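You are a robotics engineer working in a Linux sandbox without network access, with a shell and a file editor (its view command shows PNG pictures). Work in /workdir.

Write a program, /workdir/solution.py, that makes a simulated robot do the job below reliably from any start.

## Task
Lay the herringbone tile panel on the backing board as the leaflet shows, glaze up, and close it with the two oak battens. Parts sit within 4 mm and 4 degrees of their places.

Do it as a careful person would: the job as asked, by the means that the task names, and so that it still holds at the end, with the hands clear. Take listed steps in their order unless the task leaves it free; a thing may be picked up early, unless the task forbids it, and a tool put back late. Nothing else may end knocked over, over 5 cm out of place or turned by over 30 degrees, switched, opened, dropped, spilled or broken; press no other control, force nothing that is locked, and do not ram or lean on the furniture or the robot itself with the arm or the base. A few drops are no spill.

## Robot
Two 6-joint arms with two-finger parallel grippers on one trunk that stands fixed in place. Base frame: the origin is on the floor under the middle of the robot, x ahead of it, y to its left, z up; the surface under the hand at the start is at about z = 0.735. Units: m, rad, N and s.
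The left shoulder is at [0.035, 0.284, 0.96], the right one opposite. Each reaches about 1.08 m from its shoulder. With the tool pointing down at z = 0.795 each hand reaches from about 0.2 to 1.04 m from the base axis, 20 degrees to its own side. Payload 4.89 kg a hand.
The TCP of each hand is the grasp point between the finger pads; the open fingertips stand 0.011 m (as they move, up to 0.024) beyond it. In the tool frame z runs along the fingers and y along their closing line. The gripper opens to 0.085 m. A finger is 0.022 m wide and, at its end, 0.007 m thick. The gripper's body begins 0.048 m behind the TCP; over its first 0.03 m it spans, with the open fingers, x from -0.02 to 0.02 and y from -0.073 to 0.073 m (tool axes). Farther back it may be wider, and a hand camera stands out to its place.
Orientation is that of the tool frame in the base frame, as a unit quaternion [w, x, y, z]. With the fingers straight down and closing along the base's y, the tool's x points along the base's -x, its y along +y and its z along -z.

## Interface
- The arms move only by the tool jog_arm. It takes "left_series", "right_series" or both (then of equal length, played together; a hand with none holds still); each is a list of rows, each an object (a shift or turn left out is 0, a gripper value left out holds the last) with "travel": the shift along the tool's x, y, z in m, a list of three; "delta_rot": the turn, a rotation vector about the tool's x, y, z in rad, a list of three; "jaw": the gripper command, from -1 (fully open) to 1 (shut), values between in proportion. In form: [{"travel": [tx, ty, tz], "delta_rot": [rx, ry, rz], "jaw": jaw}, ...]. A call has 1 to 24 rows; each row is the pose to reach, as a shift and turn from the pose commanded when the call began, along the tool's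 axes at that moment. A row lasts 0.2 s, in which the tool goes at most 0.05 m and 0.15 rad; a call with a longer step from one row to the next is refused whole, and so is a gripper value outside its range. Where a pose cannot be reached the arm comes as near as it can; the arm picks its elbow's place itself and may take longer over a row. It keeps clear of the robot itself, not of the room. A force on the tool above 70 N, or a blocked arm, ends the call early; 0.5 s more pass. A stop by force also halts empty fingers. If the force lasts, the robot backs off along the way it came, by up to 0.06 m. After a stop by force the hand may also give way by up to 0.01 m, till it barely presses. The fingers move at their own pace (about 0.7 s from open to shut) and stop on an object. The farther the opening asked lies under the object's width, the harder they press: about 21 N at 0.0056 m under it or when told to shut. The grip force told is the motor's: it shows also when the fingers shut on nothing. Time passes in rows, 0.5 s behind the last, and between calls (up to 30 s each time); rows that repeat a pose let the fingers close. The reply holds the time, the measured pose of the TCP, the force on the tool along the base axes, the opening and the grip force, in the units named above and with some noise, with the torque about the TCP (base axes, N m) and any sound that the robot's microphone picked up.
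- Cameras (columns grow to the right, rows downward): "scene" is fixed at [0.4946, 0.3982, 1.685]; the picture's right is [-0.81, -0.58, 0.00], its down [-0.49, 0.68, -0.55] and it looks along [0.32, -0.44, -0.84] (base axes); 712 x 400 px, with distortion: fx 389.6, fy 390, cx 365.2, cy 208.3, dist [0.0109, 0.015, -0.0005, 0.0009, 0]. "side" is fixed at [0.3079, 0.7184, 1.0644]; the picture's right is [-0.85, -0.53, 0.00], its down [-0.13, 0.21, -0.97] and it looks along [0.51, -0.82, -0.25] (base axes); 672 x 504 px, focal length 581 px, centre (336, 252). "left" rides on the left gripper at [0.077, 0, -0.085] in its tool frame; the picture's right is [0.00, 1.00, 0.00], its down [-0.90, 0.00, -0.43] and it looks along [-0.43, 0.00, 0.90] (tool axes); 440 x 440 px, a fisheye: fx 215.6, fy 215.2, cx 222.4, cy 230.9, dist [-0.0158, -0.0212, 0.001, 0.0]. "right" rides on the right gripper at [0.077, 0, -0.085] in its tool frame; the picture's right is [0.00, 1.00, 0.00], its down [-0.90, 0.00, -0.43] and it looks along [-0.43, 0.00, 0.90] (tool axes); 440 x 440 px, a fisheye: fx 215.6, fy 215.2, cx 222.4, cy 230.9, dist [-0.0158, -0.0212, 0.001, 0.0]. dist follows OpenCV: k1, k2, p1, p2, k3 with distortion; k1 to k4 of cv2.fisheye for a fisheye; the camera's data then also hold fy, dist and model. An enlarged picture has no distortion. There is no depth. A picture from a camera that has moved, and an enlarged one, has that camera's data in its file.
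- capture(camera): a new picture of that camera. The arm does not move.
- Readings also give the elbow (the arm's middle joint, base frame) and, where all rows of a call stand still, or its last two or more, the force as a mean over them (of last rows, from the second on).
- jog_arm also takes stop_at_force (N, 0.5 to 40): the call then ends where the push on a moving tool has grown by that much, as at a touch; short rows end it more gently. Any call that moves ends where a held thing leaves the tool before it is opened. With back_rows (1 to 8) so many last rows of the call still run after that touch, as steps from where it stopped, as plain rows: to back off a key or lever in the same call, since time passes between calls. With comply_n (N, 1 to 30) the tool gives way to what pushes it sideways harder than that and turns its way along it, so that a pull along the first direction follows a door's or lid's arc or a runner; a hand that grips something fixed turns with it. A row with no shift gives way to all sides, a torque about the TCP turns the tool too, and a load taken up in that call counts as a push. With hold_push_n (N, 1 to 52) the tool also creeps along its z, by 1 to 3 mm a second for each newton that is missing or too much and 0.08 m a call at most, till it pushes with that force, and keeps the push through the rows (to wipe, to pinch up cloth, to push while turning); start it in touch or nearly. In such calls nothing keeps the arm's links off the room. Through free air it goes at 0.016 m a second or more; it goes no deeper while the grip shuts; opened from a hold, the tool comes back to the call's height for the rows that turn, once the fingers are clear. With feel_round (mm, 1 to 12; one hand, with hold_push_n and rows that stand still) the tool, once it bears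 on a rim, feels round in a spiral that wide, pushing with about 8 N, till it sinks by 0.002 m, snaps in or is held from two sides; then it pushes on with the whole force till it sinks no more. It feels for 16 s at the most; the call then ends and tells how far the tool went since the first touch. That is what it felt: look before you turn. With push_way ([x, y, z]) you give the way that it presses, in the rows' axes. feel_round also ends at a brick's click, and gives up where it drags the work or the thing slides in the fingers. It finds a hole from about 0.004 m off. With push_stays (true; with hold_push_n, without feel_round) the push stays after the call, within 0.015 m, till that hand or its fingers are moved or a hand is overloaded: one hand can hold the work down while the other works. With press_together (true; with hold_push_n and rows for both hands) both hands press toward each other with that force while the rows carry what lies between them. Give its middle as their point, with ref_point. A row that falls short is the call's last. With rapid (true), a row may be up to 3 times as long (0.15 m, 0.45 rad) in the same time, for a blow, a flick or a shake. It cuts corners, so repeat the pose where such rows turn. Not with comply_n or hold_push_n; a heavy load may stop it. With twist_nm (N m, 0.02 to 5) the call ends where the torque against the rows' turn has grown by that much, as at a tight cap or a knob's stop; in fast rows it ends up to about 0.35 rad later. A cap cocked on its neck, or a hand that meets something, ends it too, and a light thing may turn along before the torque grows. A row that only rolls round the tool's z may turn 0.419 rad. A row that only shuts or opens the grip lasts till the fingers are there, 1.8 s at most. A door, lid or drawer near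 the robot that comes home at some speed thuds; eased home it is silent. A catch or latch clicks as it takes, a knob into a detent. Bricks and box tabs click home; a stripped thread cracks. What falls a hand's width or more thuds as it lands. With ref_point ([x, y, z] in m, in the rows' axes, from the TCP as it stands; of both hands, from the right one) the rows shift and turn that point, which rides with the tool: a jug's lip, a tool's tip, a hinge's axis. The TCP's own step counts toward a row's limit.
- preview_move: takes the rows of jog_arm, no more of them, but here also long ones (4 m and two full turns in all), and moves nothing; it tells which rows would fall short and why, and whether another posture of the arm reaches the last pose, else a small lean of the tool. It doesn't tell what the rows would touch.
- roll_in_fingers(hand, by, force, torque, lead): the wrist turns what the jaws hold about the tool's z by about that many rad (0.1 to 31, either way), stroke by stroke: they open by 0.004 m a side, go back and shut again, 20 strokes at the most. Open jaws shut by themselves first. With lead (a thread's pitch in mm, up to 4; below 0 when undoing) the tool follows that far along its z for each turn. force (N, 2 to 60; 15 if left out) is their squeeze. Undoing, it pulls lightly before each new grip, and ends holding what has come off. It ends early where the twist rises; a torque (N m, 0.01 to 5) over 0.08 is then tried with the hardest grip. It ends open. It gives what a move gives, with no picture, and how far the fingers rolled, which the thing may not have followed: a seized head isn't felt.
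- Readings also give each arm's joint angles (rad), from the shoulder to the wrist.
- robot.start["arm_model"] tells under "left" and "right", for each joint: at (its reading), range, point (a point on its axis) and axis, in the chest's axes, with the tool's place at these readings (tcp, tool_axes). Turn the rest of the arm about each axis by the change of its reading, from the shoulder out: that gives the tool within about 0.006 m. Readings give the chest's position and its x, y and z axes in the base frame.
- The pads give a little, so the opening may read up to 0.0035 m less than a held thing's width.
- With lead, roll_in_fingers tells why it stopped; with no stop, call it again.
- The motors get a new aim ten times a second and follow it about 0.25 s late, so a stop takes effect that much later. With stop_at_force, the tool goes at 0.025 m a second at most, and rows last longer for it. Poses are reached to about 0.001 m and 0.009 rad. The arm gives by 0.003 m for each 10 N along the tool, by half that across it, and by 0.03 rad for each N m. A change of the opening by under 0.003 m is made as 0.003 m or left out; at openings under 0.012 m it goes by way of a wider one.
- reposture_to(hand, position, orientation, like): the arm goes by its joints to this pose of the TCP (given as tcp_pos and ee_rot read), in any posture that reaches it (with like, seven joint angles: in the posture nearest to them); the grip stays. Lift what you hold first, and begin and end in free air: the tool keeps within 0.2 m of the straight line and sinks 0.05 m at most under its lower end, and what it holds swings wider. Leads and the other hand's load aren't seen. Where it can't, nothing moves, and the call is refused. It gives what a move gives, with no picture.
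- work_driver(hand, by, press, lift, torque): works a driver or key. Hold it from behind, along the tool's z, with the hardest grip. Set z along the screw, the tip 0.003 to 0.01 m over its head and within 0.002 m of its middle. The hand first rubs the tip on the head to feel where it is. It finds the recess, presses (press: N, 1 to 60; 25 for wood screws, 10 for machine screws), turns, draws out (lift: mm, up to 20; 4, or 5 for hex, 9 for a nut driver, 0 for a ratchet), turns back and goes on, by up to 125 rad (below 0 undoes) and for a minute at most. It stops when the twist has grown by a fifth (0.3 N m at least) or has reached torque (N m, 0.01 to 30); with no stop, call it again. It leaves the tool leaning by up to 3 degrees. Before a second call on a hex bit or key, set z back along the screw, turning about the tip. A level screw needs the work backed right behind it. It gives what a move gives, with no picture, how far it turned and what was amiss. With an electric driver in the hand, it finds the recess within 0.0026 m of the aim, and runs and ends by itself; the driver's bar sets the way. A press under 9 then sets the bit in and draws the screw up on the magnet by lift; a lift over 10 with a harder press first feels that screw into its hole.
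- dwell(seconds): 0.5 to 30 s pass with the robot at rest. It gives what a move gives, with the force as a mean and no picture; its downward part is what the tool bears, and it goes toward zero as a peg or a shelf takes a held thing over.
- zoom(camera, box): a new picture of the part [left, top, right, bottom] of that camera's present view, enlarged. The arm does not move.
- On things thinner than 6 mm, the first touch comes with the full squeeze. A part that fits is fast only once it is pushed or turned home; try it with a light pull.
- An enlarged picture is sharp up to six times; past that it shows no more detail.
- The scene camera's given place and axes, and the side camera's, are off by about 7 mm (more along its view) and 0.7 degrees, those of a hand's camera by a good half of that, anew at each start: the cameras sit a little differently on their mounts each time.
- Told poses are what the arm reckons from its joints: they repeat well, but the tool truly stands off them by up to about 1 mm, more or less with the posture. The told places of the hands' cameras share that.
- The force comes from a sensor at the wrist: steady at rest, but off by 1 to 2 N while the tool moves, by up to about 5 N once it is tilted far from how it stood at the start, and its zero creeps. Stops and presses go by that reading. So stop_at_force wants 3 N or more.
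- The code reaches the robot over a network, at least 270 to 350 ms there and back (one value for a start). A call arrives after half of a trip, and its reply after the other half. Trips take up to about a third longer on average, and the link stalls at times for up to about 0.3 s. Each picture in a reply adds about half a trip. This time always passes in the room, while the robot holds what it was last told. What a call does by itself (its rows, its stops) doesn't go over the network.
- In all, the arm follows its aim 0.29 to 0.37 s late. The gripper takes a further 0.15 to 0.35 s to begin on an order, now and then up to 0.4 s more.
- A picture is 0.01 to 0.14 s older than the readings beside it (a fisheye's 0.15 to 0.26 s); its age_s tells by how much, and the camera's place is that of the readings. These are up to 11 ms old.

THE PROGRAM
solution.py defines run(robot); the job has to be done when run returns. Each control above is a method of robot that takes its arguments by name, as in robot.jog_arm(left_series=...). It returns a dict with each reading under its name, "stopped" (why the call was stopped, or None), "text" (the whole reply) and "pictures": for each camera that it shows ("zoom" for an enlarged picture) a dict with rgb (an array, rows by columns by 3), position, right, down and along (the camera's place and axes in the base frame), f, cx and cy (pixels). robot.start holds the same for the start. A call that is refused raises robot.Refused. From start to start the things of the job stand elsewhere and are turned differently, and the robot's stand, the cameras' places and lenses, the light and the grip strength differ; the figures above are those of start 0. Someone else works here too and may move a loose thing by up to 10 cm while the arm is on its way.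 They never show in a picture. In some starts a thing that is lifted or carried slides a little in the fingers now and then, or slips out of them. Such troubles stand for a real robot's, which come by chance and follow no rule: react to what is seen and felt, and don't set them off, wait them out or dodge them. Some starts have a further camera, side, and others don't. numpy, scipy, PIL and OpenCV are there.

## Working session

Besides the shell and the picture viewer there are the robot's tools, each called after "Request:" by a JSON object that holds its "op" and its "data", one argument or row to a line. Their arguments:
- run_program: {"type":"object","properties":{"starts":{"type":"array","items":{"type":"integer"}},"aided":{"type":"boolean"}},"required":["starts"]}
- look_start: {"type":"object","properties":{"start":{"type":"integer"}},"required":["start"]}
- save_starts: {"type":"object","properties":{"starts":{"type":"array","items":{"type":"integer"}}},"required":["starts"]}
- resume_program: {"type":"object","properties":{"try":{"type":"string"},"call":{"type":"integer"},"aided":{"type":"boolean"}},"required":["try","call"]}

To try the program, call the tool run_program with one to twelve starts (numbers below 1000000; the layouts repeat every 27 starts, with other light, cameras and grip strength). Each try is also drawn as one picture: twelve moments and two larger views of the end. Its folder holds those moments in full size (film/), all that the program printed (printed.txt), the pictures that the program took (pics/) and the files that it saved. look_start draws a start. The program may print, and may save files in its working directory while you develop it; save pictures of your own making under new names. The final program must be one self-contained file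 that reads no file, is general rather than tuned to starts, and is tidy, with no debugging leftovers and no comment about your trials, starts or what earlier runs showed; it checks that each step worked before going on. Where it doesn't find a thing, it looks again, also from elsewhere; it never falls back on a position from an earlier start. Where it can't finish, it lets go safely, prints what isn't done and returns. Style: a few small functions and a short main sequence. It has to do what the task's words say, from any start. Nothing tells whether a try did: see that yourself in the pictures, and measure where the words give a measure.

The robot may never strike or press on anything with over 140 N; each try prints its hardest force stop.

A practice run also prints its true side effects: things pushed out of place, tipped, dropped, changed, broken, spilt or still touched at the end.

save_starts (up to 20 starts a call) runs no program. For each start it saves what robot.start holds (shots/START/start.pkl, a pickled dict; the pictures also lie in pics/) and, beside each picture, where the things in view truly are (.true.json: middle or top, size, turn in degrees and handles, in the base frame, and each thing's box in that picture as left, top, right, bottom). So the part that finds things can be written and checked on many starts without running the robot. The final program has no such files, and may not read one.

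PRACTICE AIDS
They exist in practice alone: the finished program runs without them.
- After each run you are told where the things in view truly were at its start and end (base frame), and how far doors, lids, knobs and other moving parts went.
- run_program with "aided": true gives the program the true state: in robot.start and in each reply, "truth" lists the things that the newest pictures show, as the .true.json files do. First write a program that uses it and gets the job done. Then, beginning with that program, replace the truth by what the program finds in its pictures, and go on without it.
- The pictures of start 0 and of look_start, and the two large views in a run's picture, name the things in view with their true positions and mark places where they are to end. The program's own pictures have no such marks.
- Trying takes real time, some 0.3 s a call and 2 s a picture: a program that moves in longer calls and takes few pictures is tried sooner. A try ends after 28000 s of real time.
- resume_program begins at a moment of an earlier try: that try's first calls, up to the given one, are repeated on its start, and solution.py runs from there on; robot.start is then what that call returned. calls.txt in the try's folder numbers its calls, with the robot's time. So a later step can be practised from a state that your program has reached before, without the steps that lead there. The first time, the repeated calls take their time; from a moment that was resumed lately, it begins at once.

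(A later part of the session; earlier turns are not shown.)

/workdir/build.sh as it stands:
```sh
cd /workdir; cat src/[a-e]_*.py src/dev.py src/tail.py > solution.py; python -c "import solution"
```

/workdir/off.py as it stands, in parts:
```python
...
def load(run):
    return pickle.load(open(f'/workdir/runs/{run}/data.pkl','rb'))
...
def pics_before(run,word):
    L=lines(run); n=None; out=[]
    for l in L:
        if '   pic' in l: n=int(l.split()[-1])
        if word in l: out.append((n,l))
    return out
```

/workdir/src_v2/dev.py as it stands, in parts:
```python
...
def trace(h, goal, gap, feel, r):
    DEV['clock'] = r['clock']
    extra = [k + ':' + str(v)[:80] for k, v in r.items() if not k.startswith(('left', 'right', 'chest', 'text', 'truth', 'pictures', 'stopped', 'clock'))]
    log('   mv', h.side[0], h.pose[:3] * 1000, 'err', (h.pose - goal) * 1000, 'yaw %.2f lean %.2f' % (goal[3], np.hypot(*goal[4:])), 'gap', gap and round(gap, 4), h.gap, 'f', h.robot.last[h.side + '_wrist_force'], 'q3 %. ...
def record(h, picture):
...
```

```bash
cd /workdir; cat off.py; cat resume.py; ls runs; ls runs/015*; cat mont.py
```

```text
import pickle, sys, glob, time, numpy as np, cv2
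from mont import mont
src=''.join(open(f).read() for f in sorted(glob.glob('/workdir/src/[a-e]_*.py'))+['/workdir/src/dev.py'])
import types; S=types.ModuleType('S'); sys.modules['S']=S; exec(compile(src,'S','exec'),S.__dict__)
globals().update({k:v for k,v in S.__dict__.items() if not k.startswith('__')})
def load(run):
    return pickle.load(open(f'/workdir/runs/{run}/data.pkl','rb'))
def view(p,mount=None,wide=0):
    q=dict(p['pic']); q['rgb']=cv2.imdecode(q['rgb'],1)[...,::-1]
    return View(q,p['tcp'],p['tool'],p['gap']+wide,p['mount'] if mount is None else mount)
def raw(p): return cv2.imdecode(p['pic']['rgb'],1)
def tparts(T):
    return [Part(t['name'].split()[1],np.r_[t['centre'][:2],np.radians(t['yaw']),round(t['size'][0]/.04)*.04-.0008,.0392],round(t['centre'][2]-.009,3)) for t in T if 'tile' in t['name']]
def draw(v,mid,half,z,res,bxs=(),labels=None,gain=1.):
    steps=np.arange(-round(half/res),round(half/res)+1)*res
    xy=np.stack(np.meshgrid(mid[0]-steps,mid[1]-steps,indexing='ij'),-1); rgb,ok=v.sample(np.dstack([xy,np.full(xy.shape[:2],z)]))
    im=np.clip(rgb*gain*(0.6+0.4*ok[...,None])+~ok[...,None]*[40,0,0],0,255).astype(np.uint8)[...,::-1].copy()
    for i,b in enumerate(bxs):
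        P=((xy[0,0]-corners(b))/res)[:,::-1]
        cv2.polylines(im,[np.int32(P*16)],True,(255,0,0),1,cv2.LINE_AA,4)
        if labels: cv2.putText(im,str(labels[i]),tuple(np.int32(P.mean(0)-[8,-4]).tolist()),0,.45,(0,0,255))
    return im
def lines(run): return open(f'/workdir/runs/{run}/log.txt').read().split('\n')
def pics_before(run,word):
    L=lines(run); n=None; out=[]
    for l in L:
        if '   pic' in l: n=int(l.split()[-1])
        if word in l: out.append((n,l))
    return out
# python resume.py RUN PLACE [clear] : builds solution.py that, when resumed, starts at that place; prints the call number
import sys,pickle,os
os.system('sh build.sh'); s=pickle.load(open(f'runs/{sys.argv[1]}/data.pkl','rb'))['snaps'][int(sys.argv[2])]
if len(sys.argv)>3: s['loose']=[]
open('solution.py','a').write(f'\n_ts = Fitter.take_stock\nFitter.take_stock = lambda f: restore(f, {s!r}) if f.hand.robot.start["clock"] > 50 else _ts(f)\n'); print('call',s['call'])
002_start1
004_start0
005_start0
006_start0
007_start0
008_start0
008_start1
008_start2
008_start3
009_start0
010_start0
010_start1
010_start2
010_start3
010_start4
010_start5
010_start6
010_start7
010_start8
011_start0
011_start1
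012_start0
013_start0
014_start100
014_start101
014_start102
014_start103
015_start102
calls.txt
data.pkl
film
film.png
log.txt
pics
printed.txt
solution.py
import sys, cv2, numpy as np
def mont(files, cols, out, scale=1.0, labels=None):
    ims=[cv2.imread(f) if isinstance(f,str) else f for f in files]
    h=max(i.shape[0] for i in ims if i is not None); w=max(i.shape[1] for i in ims if i is not None)
    rows=(len(ims)+cols-1)//cols
    M=np.zeros((rows*h,cols*w,3),np.uint8)
    for k,i in enumerate(ims):
        if i is None: continue
        if i.ndim==2: i=cv2.cvtColor(i,cv2.COLOR_GRAY2BGR)
        i=i.copy()
        if labels: cv2.putText(i,str(labels[k]),(5,20),0,0.6,(0,255,255),2)
        M[k//cols*h:k//cols*h+i.shape[0],k%cols*w:k%cols*w+i.shape[1]]=i
    if scale!=1: M=cv2.resize(M,None,fx=scale,fy=scale,interpolation=cv2.INTER_AREA if scale<1 else cv2.INTER_CUBIC)
    cv2.imwrite(out,M)
def scatter(x,y,c,title='',W=700,H=520):
    x,y=np.array(x,float),np.array(y,float); im=np.full((H,W,3),255,np.uint8)
    fx=lambda v:int(50+(v-x.min())/(np.ptp(x)+1e-9)*(W-70)); fy=lambda v:int(H-30-(v-y.min())/(np.ptp(y)+1e-9)*(H-60))
    for v in np.linspace(x.min(),x.max(),8): cv2.line(im,(fx(v),20),(fx(v),H-25),(225,)*3); cv2.putText(im,'%.2f'%v,(fx(v)-18,H-8),0,.42,(0,0,0))
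    for v in np.linspace(y.min(),y.max(),8): cv2.line(im,(45,fy(v)),(W,fy(v)),(225,)*3); cv2.putText(im,'%.2f'%v,(0,fy(v)+4),0,.42,(0,0,0))
    for a,b,k in zip(x,y,c): cv2.circle(im,(fx(a),fy(b)),2,k,-1)
    cv2.putText(im,title,(60,14),0,.5,(0,0,0)); return im
```

```bash
cd /workdir; grep -n -E "PEG|PRESSED|hole|MISHAP|find_board|ROLL|NUDGE" runs/015*/log.txt | head -120 | cut -c1-200
```

```text
24:2470.7 c20 PEG right ('oak', 30) [ 667.5 -129.3 1591.3]
35:2506.3 c28 hole [] edges [ 0.1  0.3 -3.5] -5.922413987581088
37:2506.3 c28 ROLL [669.1 145.7   0. ]
48:2528.7 c37 PEG right ('oak', 30) [668.3 154.3   4.5]
60:2550.0 c46 hole [] edges [ 0.  -1.4 -4.3] -5.345496939708538
62:2550.0 c46 ROLL [669.1 155.7   0. ]
86:2601.3 c65 PEG right ('oak', 30) [669.1 165.7   0. ]
97:2619.4 c73 hole [] edges [-0.  -1.5  0.5] -5.345152221380323
99:2619.4 c73 ROLL [669.1 165.7   0. ]
110:2639.5 c82 PEG right ('oak', 30) [673.  174.9   9.1]
121:2658.3 c90 hole [] edges [-0.  -1.2 -0.1] -5.839768982736415
123:2658.3 c90 ROLL [669.1 175.7   0. ]
147:2708.9 c109 PEG right ('oak', 30) [669.1 185.7   0. ]
158:2724.5 c117 hole [] edges [ 0.  -1.5 -0.5] -6.2099787515609295
160:2724.5 c117 ROLL [669.1 185.7   0. ]
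171:2745.2 c126 PEG right ('oak', 30) [669.7 194.6   0.6]
183:2767.6 c135 hole [] edges [ 0.  -1.6  1.6] -5.951749520185734
185:2767.6 c135 ROLL [669.1 195.7   0. ]
196:2787.3 c144 PEG right ('oak', 30) [669.6 203.6  -0.2]
207:2807.2 c152 hole [] edges [-0.1 -1.7 -1.2] -5.667711216652993
209:2807.2 c152 ROLL [669.1 195.7   0. ]
220:2827.1 c161 PEG right ('oak', 30) [668.5 204.9  -7.6]
231:2846.5 c169 hole [] edges [ 0.1 -1.5  4.7] -6.162062463986762
233:2846.5 c169 ROLL [669.1 195.7   0. ]
244:2867.2 c178 PEG right ('oak', 30) [670.8 204.3   7.5]
255:2886.9 c186 hole [] edges [-0.1 -1.5 -0.8] -5.5897091595917825
257:2886.9 c186 ROLL [669.1 195.7   0. ]
268:2906.9 c195 PEG right ('oak', 30) [668.9 205.    0.8]
279:2926.2 c203 hole [] edges [-0.1 -1.6  0.2] -6.17380784587962
281:2926.2 c203 ROLL [669.1 195.7   0. ]
292:2946.1 c212 PEG right ('oak', 30) [669.3 204.4   5.5]
303:2964.6 c220 hole [] edges [-0.2 -1.6 -2.3] -5.755502941346746
305:2964.6 c220 ROLL [669.1 195.7   0. ]
307:2966.5 c221 MISHAP the part slipped out of the fingers
325:3000.9 c234 PEG right ('oak', 30) [679.1 195.7   0. ]
336:3016.4 c242 hole [] edges [ 0.  -1.4 -1. ] -5.522977722884348
338:3016.4 c242 ROLL [679.1 195.7   0. ]
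349:3036.5 c251 PEG right ('oak', 30) [680.9 204.1  -0.6]
360:3055.9 c259 hole [] edges [-0.1 -1.5 -0.3] -6.179946485343479
362:3055.9 c259 ROLL [679.1 205.7   0. ]
373:3075.9 c268 PEG right ('oak', 30) [680.9 213.9   7.5]
384:3095.2 c276 hole [] edges [-0.  -1.1 -2.6] -5.788033465144116
386:3095.2 c276 ROLL [679.1 205.7   0. ]
397:3115.1 c285 PEG right ('oak', 30) [680.6 214.9  -1.7]
408:3134.2 c293 hole [] edges [-0.1 -1.4 -1.6] -5.480155097493333
410:3134.2 c293 ROLL [679.1 205.7   0. ]
421:3154.2 c302 PEG right ('oak', 30) [679.9 215.1  -1.1]
433:3174.8 c311 hole [] edges [-0.  -1.5 -1. ] -6.027027080189651
435:3174.8 c311 ROLL [679.1 205.7   0. ]
446:3194.7 c320 PEG right ('oak', 30) [679.8 214.2  -8.4]
457:3213.9 c328 hole [] edges [ 0.  -1.2  0.8] -5.226563362572101
459:3213.9 c328 ROLL [679.1 205.7   0. ]
470:3234.3 c337 PEG right ('oak', 30) [680.1 214.3  -0.2]
481:3253.2 c345 hole [] edges [-0.  -1.6 -0.7] -5.6758820775505425
483:3253.2 c345 ROLL [679.1 205.7   0. ]
494:3273.3 c354 PEG right ('oak', 30) [678.8 214.4  -8. ]
505:3292.9 c362 hole [] edges [-0.1 -1.3 -1.8] -6.508963678796942
507:3292.9 c362 ROLL [679.1 205.7   0. ]
518:3313.5 c371 PEG right ('oak', 30) [681.5 214.9   1.7]
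529:3332.5 c379 hole [] edges [ 0.1 -1.6  6.1] -5.699156982680087
531:3332.5 c379 ROLL [679.1 205.7   0. ]
542:3352.6 c388 PEG right ('oak', 30) [680.  215.    6.8]
553:3371.8 c396 hole [] edges [-0.1 -1.4 -1.4] -5.414213598433637
555:3371.8 c396 ROLL [679.1 205.7   0. ]
566:3392.6 c405 PEG right ('oak', 30) [676.9 215.1  -3. ]
578:3413.1 c414 hole [] edges [-0.1 -1.4 -3. ] -5.538952791012797
580:3413.1 c414 ROLL [679.1 205.7   0. ]
582:3415.0 c415 MISHAP the part slipped out of the fingers
586:3418.6 c418 PEG right ('oak', 30) [  678.5   230.  -3123.9]
597:3435.1 c426 hole [[-0.7 -1.4]] edges [-0.1 -1.6 -2.4] -1.7954128953940884
611:3461.4 c438 PRESSED [ 4.7 14.1]
621:3479.7 c447 PRESSED [ 4.7 14.1]
630:3496.6 c455 PRESSED [ 4.6 14.2]
631:3496.6 c455 MISHAP the batten does not sit on its pegs
635:3501.2 c458 find_board [ 851.4 -144.8    4.3] [ 847.9 -150.     9.1] [0.3 0.8 0.5 0.9]
636:3501.2 c458 find_board [ 855.4 -144.8    0. ] [ 844.7 -139.     9.8] [0.  0.9 0.7 0.8]
663:3544.5 c480 MISHAP the part does not go down
675:3566.6 c491 find_board [ 844.7 -139.     9.8] [ 847.6 -140.3  -65.5] [0.  0.7 0.8 0.8]
678:3569.3 c493 PEG right ('oak', 30) [  628.9  -153.5 -1572.1]
689:3586.1 c501 hole [[1.7 0.4]] edges [0.  0.4 1. ] -2.655600012095305
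749:3685.8 c559 NUDGE right 0 [-117.6  120.     0.    22.    24. ] 0.0
753:3693.8 c562 NUDGE right 0 [-117.6   80.     0.    22.    14. ] 0.0
758:3701.4 c566 NUDGE right 0 [-117.6   40.     0.    22.    24. ] 0.0
763:3708.8 c570 NUDGE right 0 [-117.6  -40.     0.    22.    64. ] 0.0
768:3716.2 c574 NUDGE right 0 [-117.6 -129.     0.    22.    14. ] 0.0
773:3723.4 c578 MISHAP the batten does not go onto its pegs
777:3727.0 c581 find_board [ 852.2 -138.4  -57.5] [ 846.8 -140.2  -63.1] [0.1 0.8 0.8 0.7]
780:3729.6 c583 PEG right ('oak', 30) [  628.7  -144.6 -1564.2]
791:3746.7 c591 hole [[1.1 0. ]] edges [ 0.1 -0.1 -1.7] -2.6073581484407082
795:3749.6 c593 MISHAP the part slipped out of the fingers
```

```bash
cd /workdir; sed -n 586,632p runs/015*/log.txt | cut -c1-220; cat > t19.py <<'E'
from off import *
for run in ['015_start102','014_start101']:
    D=load(run); P=D['pics']
    for n,l in pics_before(run,' held ')[-30:]:
        p=P[n]; e=(p['pic']['position']-p['tcp'])@p['tool']; ax=np.array([p['pic'][a] for a in ('right','down','along')])@p['tool']
        print(run,n,np.round(e*1000,2),np.round(ax[0]*1000,1),'yaw %.2f'%np.arctan2(-p['tool'][1,0],-p['tool'][0,0]),'gap',p['gap'],'age',p['pic'].get('age_s'),l[l.index('held'):][:70])
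E
python t19.py
```

```text
3418.6 c418 PEG right ('oak', 30) [  678.5   230.  -3123.9]
3422.4 c419    mv r [ 780.1 -114.9  882.8] err [-0.7  0.3 -0.2  2.   4.  -4. ] yaw 0.00 lean 0.00 gap 0.085 0.0849 f [0.5, 1.0, 0.8] q3 1.11 
3422.4 c420    pic 100
3422.4 c420 board [ 851.4 -144.8    4.3]
3425.8 c421    mv r [671.4 222.5 861.7] err [ 0.5  0.4 -0.7 -3.7 -5.9 -2.6] yaw 0.02 lean 0.10 gap 0.085 0.0849 f [0.8, 1.2, 1.5] q3 0.71 
3425.8 c422    pic 101
3425.8 c422 found ('oak', 30) [0.4 0. ] 0.11
3428.7 c423    mv r [679.1 230.3 787.4] err [0.1 0.3 0.4 2.8 2.  2. ] yaw 0.02 lean 0.00 gap 0.0352 0.0357 f [0.6, 0.8, 1.1] q3 0.48 
3433.3 c424    mv r [679.  230.5 743.5] err [-0.   0.3 -0.5  1.1  0.8  0.8] yaw 0.02 lean 0.00 gap None 0.0352 f [0.6, 0.7, 1.3] q3 0.52 
3435.1 c425    mv r [679.  230.5 743.6] err [-0.   0.3 -0.4  1.1  0.8  0.8] yaw 0.02 lean 0.00 gap 0 0.0189 f [0.8, 0.6, 1.4] q3 0.52 
3435.1 c426    pic 102
3435.1 c426 hole [[-0.7 -1.4]] edges [-0.1 -1.6 -2.4] -1.7954128953940884
3435.1 c426 held [-0.7 -1.4  0. ] rise 0.0 pitch 0.000 [0.6 1.  0.5]
3437.0 c427    mv r [679.1 230.3 798.9] err [ 0.1  0.1 -0.1  1.1  0.8  0.8] yaw 0.02 lean 0.00 gap None 0.0189 f [0.8, 0.8, -0.2] q3 0.47 
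3440.4 c428    mv r [ 739.  -155.3  798.4] err [-0.4 -0.2 -0.6  4.2  0.  -2.8] yaw 1.58 lean 0.00 gap None 0.0189 f [0.5, 0.8, -0.4] q3 1.40 
3444.1 c429    mv r [ 740.4 -154.8  770.3] err [ 1.2  0.4  2.3  1.7 12.8 -5.3] yaw 1.58 lean 0.00 gap None 0.0189 f [1.8, 2.0, 4.3] q3 1.42 
3446.3 c430    mv r [ 740.4 -154.9  770.2] err [ 1.2  0.3  2.2  1.7 15.6 -5.3] yaw 1.58 lean 0.00 gap 0.0239 0.0237 f [0.4, 0.9, 1.3] q3 1.42 
3447.6 c431    mv r [ 738.8 -154.8  786.6] err [-0.3  0.4 -0.4 -6.8 -0.   4.5] yaw 1.58 lean 0.00 gap None 0.0237 f [0.5, 1.5, 0.8] q3 1.41 
3449.0 c432    mv r [ 741.6 -233.9  791.8] err [-0.2  0.3 -0.2 -6.8  1.4  1.4] yaw 1.58 lean 0.00 gap 0 0.0 f [0.8, 1.1, 0.7] q3 1.49 
3452.3 c433    mv r [ 741.3 -234.   771.7] err [-0.3 -0.  10.7 -2.7 -0.8  2. ] yaw 1.57 lean 0.00 gap None 0.0 f [0.3, 0.6, 1.9] q3 1.50 touch
3454.0 c434    mv r [ 741.3 -234.   771.7] err [ 0.   0.  10.7  0.   0.   0. ] yaw 1.57 lean 0.00 gap None 0.0 f [0.1, 0.7, 2.2] q3 1.50 touch
3455.2 c435    mv r [ 741.6 -234.2  787.1] err [ 0.3 -0.2  0.1  0.   0.   0. ] yaw 1.57 lean 0.00 gap None 0.0 f [0.5, 0.9, 0.3] q3 1.49 
3457.0 c436    mv r [740.4 -76.3 792.1] err [-0.7  0.1  0.1  0.  -4.2  1.4] yaw 1.57 lean 0.00 gap 0 0.0 f [0.4, 0.4, 0.7] q3 1.27 
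3459.7 c437    mv r [740.2 -76.4 781.1] err [-0.4 -0.1 20.1  0.   2.5  2. ] yaw 1.57 lean 0.00 gap None 0.0 f [0.5, 0.6, 1.8] q3 1.28 touch
3461.4 c438    mv r [740.2 -76.4 781.1] err [ 0.   0.  20.1  0.   0.   0. ] yaw 1.57 lean 0.00 gap None 0.0 f [0.6, 1.0, 2.2] q3 1.28 touch
3461.4 c438 PRESSED [ 4.7 14.1]
3462.6 c439    mv r [740.4 -76.4 786.1] err [ 0.2  0.  -0.9  0.   0.   0. ] yaw 1.57 lean 0.00 gap None 0.0 f [0.4, 1.4, 0.9] q3 1.27 
3464.4 c440    mv r [ 743.1 -234.3  791.7] err [ 1.3 -0.1 -0.3  0.   1.4  1.4] yaw 1.57 lean 0.00 gap 0 0.0 f [-0.2, 1.5, 1.3] q3 1.48 
3468.1 c441    mv r [ 742.9 -234.4  771.7] err [ 0.4 -0.2 10.7  0.   2.  -0.8] yaw 1.57 lean 0.00 gap None 0.0 f [0.6, 1.0, 2.6] q3 1.49 touch
3470.3 c442    mv r [ 742.9 -234.4  771.7] err [-0.   0.  10.7  1.4  5.7 -2.8] yaw 1.57 lean 0.00 gap None 0.0 f [1.2, 1.1, 1.7] q3 1.50 touch
3471.5 c443    mv r [ 742.8 -234.5  786.6] err [-0.1 -0.1 -0.4  0.  -7.1 -1.4] yaw 1.57 lean 0.01 gap None 0.0 f [0.7, 0.7, 0.4] q3 1.49 
3473.3 c444    mv r [740.6 -76.  790.3] err [ -0.5   0.4  -1.7   0.  -11.3  -0. ] yaw 1.57 lean 0.00 gap 0 0.0 f [0.2, 1.2, 0.8] q3 1.27 
3474.5 c445    mv r [741.3 -76.5 791.3] err [ 0.2 -0.1 -0.7 -1.4  0.  -2.8] yaw 1.57 lean 0.00 gap 0 0.0 f [0.6, 0.9, 0.7] q3 1.27 
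3477.5 c446    mv r [741.8 -76.7 781.1] err [ 0.6 -0.2 20.1  2.3  1.4 -2.5] yaw 1.57 lean 0.00 gap None 0.0 f [0.4, 1.0, 2.2] q3 1.28 touch
3479.7 c447    mv r [741.8 -76.6 781.1] err [ 0.   0.1 20.1 -2.8 -0.  -0. ] yaw 1.57 lean 0.00 gap None 0.0 f [0.5, 0.8, 2.6] q3 1.28 touch
3479.7 c447 PRESSED [ 4.7 14.1]
3480.8 c448    mv r [741.3 -76.8 786.1] err [-0.5 -0.2 -0.9  0.  -1.4  1.4] yaw 1.57 lean 0.00 gap None 0.0 f [0.7, 0.7, 0.7] q3 1.28 
3482.8 c449    mv r [ 742.3 -234.5  791.8] err [ 0.6 -0.4 -0.2  0.   0.   2.8] yaw 1.57 lean 0.00 gap 0 0.0 f [0.3, 1.4, 0.8] q3 1.48 
3486.4 c450    mv r [ 741.8 -233.9  771.6] err [-0.3  0.5 10.6  1.4  5.7  1.1] yaw 1.57 lean 0.00 gap None 0.0 f [-6.7, -1.2, 24.6] q3 1.49 
3487.6 c451    mv r [ 741.8 -233.9  771.6] err [-0.3  0.5 10.6  1.4  5.7  1.1] yaw 1.57 lean 0.00 gap None 0.0 f [-6.5, -1.3, 24.5] q3 1.49 
3488.8 c452    mv r [ 742.  -234.   786.6] err [-0.1  0.4 -0.4  2.8 -0.   1.1] yaw 1.57 lean 0.00 gap None 0.0 f [0.3, 1.4, 0.6] q3 1.49 
3490.6 c453    mv r [740.5 -76.  790.9] err [-0.6  0.4 -1.1  1.4 -4.2  4.2] yaw 1.57 lean 0.00 gap 0 0.0 f [0.6, 0.9, 0.5] q3 1.26 
3494.0 c454    mv r [740.7 -75.8 781.1] err [-0.1  0.4 20.1  2.  12.4 -1.1] yaw 1.57 lean 0.00 gap None 0.0 f [0.4, 1.1, 3.1] q3 1.28 touch
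3496.6 c455    mv r [740.7 -75.8 781.2] err [ 0.1 -0.  20.2 -1.4 -4.2  1.4] yaw 1.57 lean 0.01 gap None 0.0 f [0.5, 1.3, 3.8] q3 1.27 touch
3496.6 c455 PRESSED [ 4.6 14.2]
3496.6 c455 MISHAP the batten does not sit on its pegs
3497.8 c456    mv r [740.5 -75.9 806. ] err [-0.2 -0.1 -1.   0.  -5.7 -0. ] yaw 1.57 lean 0.01 gap None 0.0 f [1.0, 1.4, 0.5] q3 1.26 
015_start102 11 [ 75.4   0.1 -85.1] [   0.4 1000.     0.3] yaw -1.55 gap 0.0179 age 0.19 held [ 0.1  0.3 -3.5] rise -5.9 pitch -0.005 [0.6 0.  0.6]
015_start102 15 [ 77.4  -1.1 -85.4] [  -1.4 1000.     1.5] yaw 0.01 gap 0.0179 age 0.195 held [ 0.  -1.4 -4.3] rise -5.3 pitch -0.014 [0.6 0.  0.6]
015_start102 20 [ 77.   -1.5 -85.7] [   1.2 1000.     1.4] yaw -0.00 gap 0.0179 age 0.187 held [-0.  -1.5  0.5] rise -5.3 pitch 0.007 [0.6 0.  0.5]
015_start102 24 [ 77.2  -1.1 -85.2] [  -0.6 1000.     0.7] yaw 0.00 gap 0.0179 age 0.183 held [-0.  -1.2 -0.1] rise -5.8 pitch 0.001 [0.6 0.  0.5]
015_start102 29 [ 77.2  -1.3 -85.1] [   0.4 1000.     1.8] yaw 0.00 gap 0.0179 age 0.197 held [ 0.  -1.5 -0.5] rise -6.2 pitch -0.005 [0.6 0.  0.6]
015_start102 33 [ 77.   -1.4 -85.1] [  -0.1 1000.     1.3] yaw -0.00 gap 0.0179 age 0.207 held [ 0.  -1.6  1.6] rise -6.0 pitch 0.005 [0.6 0.  0.5]
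015_start102 37 [ 77.5  -1.8 -85.3] [   0.5 1000.    -0.5] yaw 0.00 gap 0.0179 age 0.2 held [-0.1 -1.7 -1.2] rise -5.7 pitch 0.005 [0.6 0.  0.6]
015_start102 41 [ 77.2  -1.6 -85.4] [   2.1 1000.     0.6] yaw -0.01 gap 0.0179 age 0.207 held [ 0.1 -1.5  4.7] rise -6.2 pitch 0.008 [0.6 0.  0.5]
015_start102 45 [ 77.4  -1.4 -85.5] [   1.  1000.     1.3] yaw 0.01 gap 0.0179 age 0.198 held [-0.1 -1.5 -0.8] rise -5.6 pitch 0.005 [0.6 0.  0.6]
015_start102 49 [ 77.1  -1.5 -85.2] [   0.4 1000.     1.3] yaw 0.00 gap 0.0179 age 0.189 held [-0.1 -1.6  0.2] rise -6.2 pitch 0.011 [0.6 0.  0.5]
015_start102 53 [ 77.4  -1.5 -85.3] [  -1.  1000.1    0.8] yaw 0.01 gap 0.0179 age 0.208 held [-0.2 -1.6 -2.3] rise -5.8 pitch 0.012 [0.6 0.  0.5]
015_start102 53 [ 77.4  -1.5 -85.3] [  -1.  1000.1    0.8] yaw 0.01 gap 0.0179 age 0.208 held thing left the tool; the commanded pose is now the measured one
015_start102 58 [ 77.2  -1.3 -85. ] [  -0.  1000.     0.3] yaw 0.00 gap 0.0179 age 0.214 held [ 0.  -1.4 -1. ] rise -5.5 pitch -0.004 [0.6 0.  0.6]
015_start102 62 [ 77.1  -1.5 -85.5] [   0.  1000.     0.3] yaw 0.00 gap 0.0179 age 0.192 held [-0.1 -1.5 -0.3] rise -6.2 pitch 0.008 [0.6 0.  0.5]
015_start102 66 [ 77.   -1.2 -85.3] [   1.  1000.     0.1] yaw 0.01 gap 0.0179 age 0.196 held [-0.  -1.1 -2.6] rise -5.8 pitch -0.003 [0.6 0.  0.6]
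015_start102 70 [ 77.2  -1.3 -85.4] [   0.6 1000.     1.5] yaw 0.00 gap 0.0179 age 0.207 held [-0.1 -1.4 -1.6] rise -5.5 pitch 0.004 [0.6 0.  0.6]
015_start102 74 [ 77.2  -1.4 -85.4] [   0.8 1000.     0.7] yaw 0.00 gap 0.0179 age 0.185 held [-0.  -1.5 -1. ] rise -6.0 pitch 0.000 [0.7 0.  0.6]
015_start102 78 [ 77.3  -1.3 -85.5] [   1.6 1000.    -0.1] yaw -0.01 gap 0.0179 age 0.192 held [ 0.  -1.2  0.8] rise -5.2 pitch 0.001 [0.6 0.  0.6]
015_start102 82 [ 77.1  -1.5 -85.1] [  -0.9 1000.     0.4] yaw -0.01 gap 0.0179 age 0.193 held [-0.  -1.6 -0.7] rise -5.7 pitch -0.000 [0.6 0.  0.6]
015_start102 86 [ 77.5  -1.1 -85.1] [  -0.9 1000.     0.9] yaw -0.01 gap 0.0179 age 0.206 held [-0.1 -1.3 -1.8] rise -6.5 pitch 0.002 [0.6 0.  0.6]
015_start102 90 [ 77.1  -1.6 -85.8] [   1.2 1000.     0.4] yaw -0.00 gap 0.0179 age 0.211 held [ 0.1 -1.6  6.1] rise -5.7 pitch 0.004 [0.6 0.  0.5]
015_start102 94 [ 77.1  -1.1 -85.4] [  -1.  1000.     2.1] yaw 0.01 gap 0.0179 age 0.209 held [-0.1 -1.4 -1.4] rise -5.4 pitch 0.003 [0.6 0.  0.6]
015_start102 98 [ 77.4  -1.4 -85.2] [   1.  1000.     0.1] yaw 0.01 gap 0.0179 age 0.2 held [-0.1 -1.4 -3. ] rise -5.5 pitch 0.001 [0.6 0.  0.6]
015_start102 98 [ 77.4  -1.4 -85.2] [   1.  1000.     0.1] yaw 0.01 gap 0.0179 age 0.2 held thing left the tool; the commanded pose is now the measured one
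015_start102 102 [ 77.3  -1.5 -85.7] [  -1.  1000.     0.6] yaw 0.02 gap 0.0189 age 0.19 held [-0.7 -1.4  0. ] rise 0.0 pitch 0.000 [0.6 1.  0.5]
015_start102 110 [ 77.9   0.6 -85.2] [  -0.8 1000.     1.3] yaw 1.57 gap 0.0189 age 0.19 held [1.7 0.4 0. ] rise 0.0 pitch 0.000 [0.6 1.  0.5]
015_start102 115 [ 75.9  -0.5 -85.4] [   0.6 1000.    -1.3] yaw -1.56 gap 0.0189 age 0.186 held [1.1 0.  0. ] rise 0.0 pitch 0.000 [0.6 1.  0.5]
015_start102 115 [ 75.9  -0.5 -85.4] [   0.6 1000.    -1.3] yaw -1.56 gap 0.0189 age 0.186 held thing left the tool; the commanded pose is now the measured one
014_start101 28 [ 76.8  -0.8 -85.4] [   0.7 1000.     0.2] yaw -1.57 gap 0.0392 age 0.223 held [ 2.4 -1.2 -0.8] rise -1.7 pitch -0.031 [1.  0.8 1. ]
014_start101 30 [ 77.    0.6 -85.4] [   1.3 1000.    -2.5] yaw -1.57 gap 0.0392 age 0.216 held [-0.7  1.2  0.7] rise -0.7 pitch 0.002 [1. 1. 1.]
014_start101 35 [ 76.6  -1.2 -84.7] [   1.1 1000.    -0.1] yaw -1.57 gap 0.0392 age 0.198 held [ 0.8 -1.5 -1.9] rise -1.6 pitch -0.001 [0.9 1.  0.9]
014_start101 40 [ 76.7  -1.  -85.6] [   0.6 1000.     2.4] yaw 1.57 gap 0.0392 age 0.213 held [-0.5 -1.1  1.1] rise -0.6 pitch 0.023 [0.9 1.  0.8]
014_start101 44 [ 76.4  -1.1 -85.3] [  -0.1 1000.    -1.9] yaw -1.57 gap 0.0396 age 0.219 held [ 0.8 -1.1  2.9] rise -0.1 pitch 0.008 [0.8 1.  0.9]
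014_start101 51 [ 78.1  -0.7 -84.9] [   0.4 1000.    -3.5] yaw -0.00 gap 0.0392 age 0.201 held [ 0.3 -0.5 -0.4] rise -2.2 pitch -0.006 [1.  1.  0.8]
014_start101 55 [ 78.1  -0.  -85.5] [   1.5 1000.     0.5] yaw -0.01 gap 0.0392 age 0.226 held [-0.6 -0.3 -1.2] rise -2.1 pitch 0.039 [1. 1. 1.]
014_start101 59 [ 76.3  -0.4 -85.5] [  -0.9 1000.     0.3] yaw 0.00 gap 0.0396 age 0.21 held [-0.1 -0.3  5.8] rise -0.4 pitch 0.010 [1. 1. 1.]
014_start101 64 [ 77.4  -0.2 -85.3] [  -0.5 1000.    -0. ] yaw 0.00 gap 0.0392 age 0.222 held [ 0.1 -0.5 -1.5] rise -0.8 pitch 0.008 [0.9 1.  1. ]
014_start101 69 [ 78.   -0.2 -85.1] [  -0.1 1000.    -1.5] yaw -0.00 gap 0.0392 age 0.222 held [-0.6 -0.3  1. ] rise -0.5 pitch 0.003 [1. 1. 1.]
014_start101 73 [ 78.3  -0.1 -84.8] [   1.8 1000.    -2.5] yaw -0.00 gap 0.0392 age 0.213 held [-0.3  0.   3.2] rise -1.1 pitch 0.004 [1. 1. 1.]
014_start101 108 [ 77.9  -0.1 -85.3] [  -0.9 1000.     0.7] yaw 0.00 gap 0.0396 age 0.213 held [-1.5 -0.6  3.7] rise -1.0 pitch 0.028 [1. 1. 1.]
014_start101 116 [ 76.5  -1.4 -84.7] [   1.3 1000.    -0.3] yaw -1.57 gap 0.0392 age 0.214 held [ 1.7 -1.6 -3.4] rise -1.5 pitch -0.031 [1.  0.8 1. ]
014_start101 123 [ 76.3  -0.5 -85.3] [  -0.5 1000.    -1.9] yaw 0.00 gap 0.0392 age 0.234 held [-0.7 -0.1  1.5] rise -1.6 pitch 0.058 [1. 1. 1.]
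014_start101 125 [ 77.1   1.6 -85.2] [  -0.6 1000.     1.8] yaw 1.56 gap 0.0392 age 0.197 held [-2.8  0.7 -1.3] rise 2.7 pitch 0.069 [0.6 1.  0.4]
014_start101 129 [ 76.3  -0.6 -85.5] [  -0.6 1000.    -2. ] yaw 0.00 gap 0.0396 age 0.231 held [-0.2 -0.1 -1.5] rise -0.6 pitch 0.032 [1. 1. 1.]
014_start101 131 [ 76.4  -1.2 -85.6] [   1.  1000.    -1.2] yaw -1.57 gap 0.0392 age 0.21 held [ 0.9 -1.3 -2.1] rise -0.9 pitch 0.024 [0.8 1.  1. ]
014_start101 135 [ 76.5  -1.5 -85.2] [   2.  1000.     0.5] yaw -1.57 gap 0.0396 age 0.215 held [ 1.3 -1.7  6.9] rise -0.6 pitch 0.004 [0.9 1.  1. ]
014_start101 140 [ 76.6   1.  -84.7] [  -3.1 1000.     0.4] yaw -1.56 gap 0.0396 age 0.21 held [-0.9  0.9 -1.4] rise -0.4 pitch 0.011 [1.  1.  0.9]
014_start101 147 [ 76.8  -0.8 -85.3] [  -0.6 1000.    -0.1] yaw 1.57 gap 0.0392 age 0.226 held [-0.8 -0.7 -1.1] rise -1.0 pitch 0.042 [1. 1. 1.]
014_start101 149 [ 78.1  -0.1 -85.6] [   0.9 1000.     0.1] yaw -0.00 gap 0.0392 age 0.219 held [-0.7 -0.3 -0.3] rise -1.2 pitch 0.029 [1. 1. 1.]
014_start101 153 [ 78.3  -0.3 -85.5] [   1.2 1000.    -1.1] yaw 0.01 gap 0.0188 age 0.217 held [-1.7 -0.6 -1.6] rise -6.0 pitch 0.016 [0.8 1.  0.8]
014_start101 156 [ 77.1   1.5 -85.2] [   0.3 1000.     0.9] yaw 1.58 gap 0.0188 age 0.198 held [-3.9  1.6 10.3] rise -1.1 pitch -0.055 [0.5 1.  0.6]
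014_start101 157 [ 76.9   1.  -85. ] [   1.9 1000.    -1.1] yaw 1.57 gap 0.0188 age 0.215 held [-3.2  1.7  9. ] rise -0.0 pitch -0.044 [0.5 1.  0.6]
014_start101 158 [ 76.8   1.  -85.4] [  -1.1 1000.     0.9] yaw 1.57 gap 0.0188 age 0.2 held [-3.2  0.4 -0.9] rise -5.3 pitch -0.012 [0.6 1.  0.6]
```

```bash
cd /workdir; cat > t20.py <<'E'
from off import *
c0=np.array([.077,0,-.0853])
for run in ['014_start100','014_start101','014_start102','014_start103']:
    D=load(run); P=D['pics']; rows=[]
    for n,l in pics_before(run,' held '):
        p=P[n]
        if not p['truth'] or p['gap']<.03: continue
        d=p['pic']['position']-p['tcp']-p['tool']@c0
        T=[t for t in p['truth'] if np.hypot(*(np.array(t['centre'][:2])-p['tcp'][:2]))<.01 and t['centre'][2]>.775]
        if not T: continue
        y=p['tool'][:,1]; tip=p['tcp']+p['tool'][:,2]*(p['tcp'][2]-T[0]['centre'][2])
        rows.append((p['side'],d*1000,(d@y)*1000,((np.array(T[0]['centre'])-tip)@y)*1000,y))
    print(run)
    for r in rows[:14]: print('  ',r[0],np.round(r[1],1),'d lat %.1f  tile-tcp lat %.1f'%r[2:4],np.round(r[4],1))
    if rows: print('slope',np.polyfit([r[2] for r in rows],[r[3] for r in rows],1))
print(P[n]['truth'][0])
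E
python t20.py
```

```text
014_start100
   right [-0.4  0.5  0.1] d lat 0.5  tile-tcp lat -0.2 [ 0.  1. -0.]
   left [-0.1 -0.9 -0.1] d lat -0.1  tile-tcp lat -0.2 [ 1. -0.  0.]
   right [-0.2  0.6 -0.5] d lat 0.2  tile-tcp lat 0.2 [-1.  0. -0.]
   left [ 0.2 -0.9 -0.1] d lat 0.2  tile-tcp lat -0.1 [1. 0. 0.]
   left [ 0.2 -1.5  0.4] d lat 0.2  tile-tcp lat 0.5 [ 1. -0.  0.]
   right [-0.5  0.7 -0.1] d lat 0.7  tile-tcp lat 0.6 [0. 1. 0.]
   right [-0.4  0.1  0.2] d lat 0.1  tile-tcp lat -0.0 [0. 1. 0.]
   right [-0.7  1.  -0.1] d lat 1.0  tile-tcp lat 0.3 [-0.  1.  0.]
   right [-0.5  0.5 -0.4] d lat 0.5  tile-tcp lat 0.3 [0. 1. 0.]
   left [ 0.3 -0.5  0.2] d lat -0.5  tile-tcp lat 0.4 [0. 1. 0.]
slope [0.1 0.1]
014_start101
   right [-0.8 -0.2  0.1] d lat -0.8  tile-tcp lat 0.5 [ 1. -0.  0.]
   left [0.6 0.  0.1] d lat 0.6  tile-tcp lat -0.2 [ 1. -0. -0.]
   right [-1.2 -0.4 -0.6] d lat -1.2  tile-tcp lat 0.0 [ 1. -0. -0.]
   left [1.  0.3 0.3] d lat -1.0  tile-tcp lat -0.1 [-1.  0.  0.]
   right [-1.1 -0.6 -0. ] d lat -1.1  tile-tcp lat 0.6 [ 1.  0. -0.]
   right [-1.1 -0.7 -0.4] d lat -0.7  tile-tcp lat -0.3 [ 0.  1. -0.]
   right [-1.1 -0.   0.2] d lat -0.0  tile-tcp lat 0.2 [0. 1. 0.]
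   left [ 0.7 -0.4  0.2] d lat -0.4  tile-tcp lat -0.5 [-0.  1. -0.]
   right [-0.4 -0.2  0. ] d lat -0.2  tile-tcp lat -0.1 [-0.  1.  0.]
   right [-1.  -0.2 -0.2] d lat -0.2  tile-tcp lat -0.3 [0. 1. 0.]
   right [-1.3 -0.1 -0.5] d lat -0.1  tile-tcp lat 0.3 [ 0.  1. -0.]
   right [-0.9 -0.1 -0. ] d lat -0.1  tile-tcp lat -1.0 [-0.  1.  0.]
   right [-1.4 -0.5 -0.6] d lat -1.4  tile-tcp lat -0.1 [ 1.  0. -0.]
   left [ 0.7 -0.6  0.2] d lat -0.6  tile-tcp lat -0.2 [-0.  1.  0.]
slope [-0.2 -0.2]
014_start102
   right [-0.4 -1.2 -0.2] d lat -1.2  tile-tcp lat 0.1 [-0.  1. -0.]
   right [-0.5 -1.1  0.1] d lat 0.5  tile-tcp lat 0.6 [-1. -0. -0.]
   right [-0.1 -1.6 -0.6] d lat -0.1  tile-tcp lat -0.3 [ 1. -0.  0.]
   left [0.  0.2 0.2] d lat 0.1  tile-tcp lat -0.6 [1. 0. 0.]
   right [-0.3 -1.4  0.1] d lat -1.4  tile-tcp lat -0.1 [0. 1. 0.]
   left [0.7 0.9 0.4] d lat 0.9  tile-tcp lat 0.7 [0. 1. 0.]
   right [-0.2 -1.  -0.4] d lat -1.0  tile-tcp lat -0.5 [-0.  1.  0.]
   right [-0.3 -1.5  0.1] d lat -1.5  tile-tcp lat -0.5 [-0.  1.  0.]
   right [-0.3 -1.4  0. ] d lat -1.4  tile-tcp lat -0.3 [-0.  1. -0.]
   right [-0.5 -1.5  0.1] d lat -1.5  tile-tcp lat -0.2 [-0.  1. -0.]
   left [ 1.   0.7 -0.4] d lat 0.7  tile-tcp lat 0.2 [0. 1. 0.]
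   right [ 0.  -0.7 -0.1] d lat -0.7  tile-tcp lat 0.4 [-0.  1. -0.]
   right [-0.3 -1.6  0.1] d lat -0.3  tile-tcp lat -0.9 [ 1.  0. -0.]
   right [-0.2 -1.2 -0.1] d lat -0.2  tile-tcp lat 0.1 [ 1.  0. -0.]
slope [ 0.3 -0. ]
014_start103
   right [ 0.8 -0.1 -0.1] d lat -0.1  tile-tcp lat 0.2 [-0.  1.  0.]
   right [ 1.3 -0.7  0.1] d lat 1.3  tile-tcp lat -0.1 [ 1.  0. -0.]
   right [ 1.6 -1.   0.6] d lat 1.6  tile-tcp lat 0.3 [ 1.  0. -0.]
   left [-0.8  0.5 -0.1] d lat 0.8  tile-tcp lat -0.1 [-1. -0.  0.]
   right [ 1.4 -0.5 -0.3] d lat -0.5  tile-tcp lat -0.5 [-0.  1.  0.]
   left [-0.4  0.4 -0.1] d lat 0.4  tile-tcp lat -0.2 [-0.  1.  0.]
   right [ 1.4 -0.5  0.1] d lat -0.5  tile-tcp lat -0.5 [-0.  1.  0.]
   right [ 1.4 -0.3 -0.3] d lat -0.3  tile-tcp lat 0.5 [-0.  1. -0.]
   right [ 1.1 -0.4 -0.4] d lat -0.4  tile-tcp lat -0.4 [ 0.  1. -0.]
   right [ 1.2 -0.6  0.1] d lat -0.6  tile-tcp lat -0.5 [-0.  1. -0.]
   left [-0.   0.8 -0.2] d lat 0.8  tile-tcp lat 0.0 [0. 1. 0.]
   right [ 1.  -0.1 -0.1] d lat -1.0  tile-tcp lat 0.0 [-1.  0. -0.]
   right [ 1.4 -0.2 -0.2] d lat 1.4  tile-tcp lat -0.1 [ 1. -0. -0.]
   right [ 0.9 -0.4  0. ] d lat 0.9  tile-tcp lat -0.2 [ 1. -0.  0.]
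slope [ 0.1 -0.2]
{'name': 'long cream tile', 'centre': [0.891, -0.133, 0.758], 'size': [0.119, 0.039, 0.018], 'yaw': 0.0, 'tilt': 0, 'foot_top_z': [0.749, 0.767]}
```

```bash
cd /workdir; cat t4.py; cat t16.py; cat > t21.py <<'E'
from off import *
c0=np.array([.077,0,-.085])
for run in ['014_start102','014_start103']:
    D=load(run); P=D['pics']
    for side in 'right','left':
        X=[];Y=[]
        for n,p in enumerate(P):
            if p['side']!=side: continue
            d=p['pic']['position']-p['tcp']-p['tool']@c0
            X.append(np.r_[p['tcp'],p['tool'][:2,0],p['tool'][:2,2]]);Y.append(d*1000)
        X=np.array(X);Y=np.array(Y);A=np.c_[np.ones(len(X)),X]
        print(run,side,len(X),'mean',Y.mean(0).round(2),'sd',Y.std(0).round(2),'res lin',(Y-A@np.linalg.lstsq(A,Y,rcond=None)[0]).std(0).round(2),'max',abs(Y-Y.mean(0)).max(0).round(2))
p=P[5]; print(p['pic']['position'],p['pic']['right'],p['tcp']); np.set_printoptions(precision=6); print(p['pic']['position'],p['pic']['right'],p['tcp'])
E
python t21.py
```

```text
from off import *
class R: start=pickle.load(open('shots/0/start.pkl','rb'))
for run in sys.argv[1:]:
    D=load(run); P=D['pics']; T=tparts(D['truth0'] or []); V=[view(p,np.zeros(6)) for p in P[:24]]
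    n=7 if run.startswith('010') else 9
    first=next(i for i,p in enumerate(P) if p['side']=='left')-n
    board=find_board(V[0],guess_board(V[0],V[0].tcp[:2],[]))
    if board is None: print('no board in first view',DEV['lines'][-1]); board=D['stock'][0]
    f=Fitter(R); f.bench=b=Bench(board); t=time.time()
    for h,idx in zip(f.hands,(range(first,first+n),range(first+n,first+2*n))):
        vs=[(V[i],V[i].tcp[:2]) for i in idx]; f.calibrate(h,vs)
        for v,s in vs: b.notice(v,h.grey,s,.22)
    err=np.array([(p.box-t.box)[:2]*1000 for t in T for p in b.loose if apart(t.box,p.box)<.02 and p.kind==t.kind]or[[0,0]])
    print(run,board[:3]*1000,b.board[:3]*1000,len(b.loose),b.missing(),len(err),'err',err.mean(0),err.std(0),abs(err).max(0),'%.0fs'%(time.time()-t),flush=True)
from off import *
np.set_printoptions(precision=2)
from concurrent.futures import ProcessPoolExecutor
def one(a):
    run,y0=a
    D=load(run); P=D['pics']; L=lines(run); n=None; out=[]; B=np.r_[.85,y0,0,SLAB[3:]]
    for l in L:
        if '   pic' in l: n=int(l.split()[-1])
        if ' PLACE' in l: k=int(l.split()[3])
        if ' OFF' in l and k<17:
            p=P[n]; v=view(p); place=PLACES[k]; home=to_world(B,place.box)
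            T=[t for t in tparts(p['truth']) if t.kind==place.kind and apart(t.box,home)<.02]
            if not T: continue
            t=T[0]; t.base=FLOOR; t.box[2]=home[2]+wrap(t.box[2]-home[2],t.period)
            board,bs=fit_board(v,B)
            outer=[e for e in outline(t) if (turn(place.box[2])@NORMALS[e[0]]).sum()<0]
            row=[k,apart(t.box,home)*1000]
            for edges in None,outer:
                s,sup=fit(v,t,LYING,(.005,.003,.002),edges)
                row+=list((to_local(board,s.box)-to_local(B,t.box))[:3]*1000)+[sup.min()]
            out.append(row+list((board-B)[:3]*1000)+[place.colour=='green'])
    return np.array(out)
if __name__=='__main__':
    print(load('014_start100')['pics'][30]['truth'][0])
    A=[('014_start100',-.045),('014_start101',-.045),('014_start102',-.145),('014_start103',-.095)]
    with ProcessPoolExecutor(4) as ex: R=list(ex.map(one,A))
    for a,r in zip(A,R):
        for g in 0,1:
          for name,m in ('near',r[:,1]<4),('far',r[:,1]>=4):
            q=r[(r[:,-1]==g)&m]
            if len(q): print(a[0][-3:],'green' if g else 'cream',name,len(q),'all',q[:,2:6].mean(0),q[:,2:5].std(0),'outer',q[:,6:10].mean(0),q[:,6:9].std(0),'board',q[:,10:13].mean(0),q[:,10:13].std(0))
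014_start102 right 258 mean [-0.2 -1.3  0.4] sd [0.2 0.3 0.3] res lin [0.2 0.2 0.2] max [1.1 1.1 0.9]
014_start102 left 58 mean [0.8 0.5 0.3] sd [0.3 0.3 0.3] res lin [0.2 0.2 0.2] max [0.7 1.  0.7]
014_start103 right 126 mean [ 1.3 -0.3  0.2] sd [0.2 0.2 0.2] res lin [0.2 0.2 0.2] max [0.7 0.7 1. ]
014_start103 left 41 mean [-0.3  0.5  0.2] sd [0.2 0.2 0.2] res lin [0.2 0.2 0.2] max [0.9 0.5 0.6]
[ 0.9 -0.5  1. ] [ 0.  1. -0.] [ 1.  -0.5  0.9]
[ 0.9061 -0.4589  0.9961] [ 0.0013  0.9999 -0.0134] [ 0.9993 -0.4598  0.9313]
```

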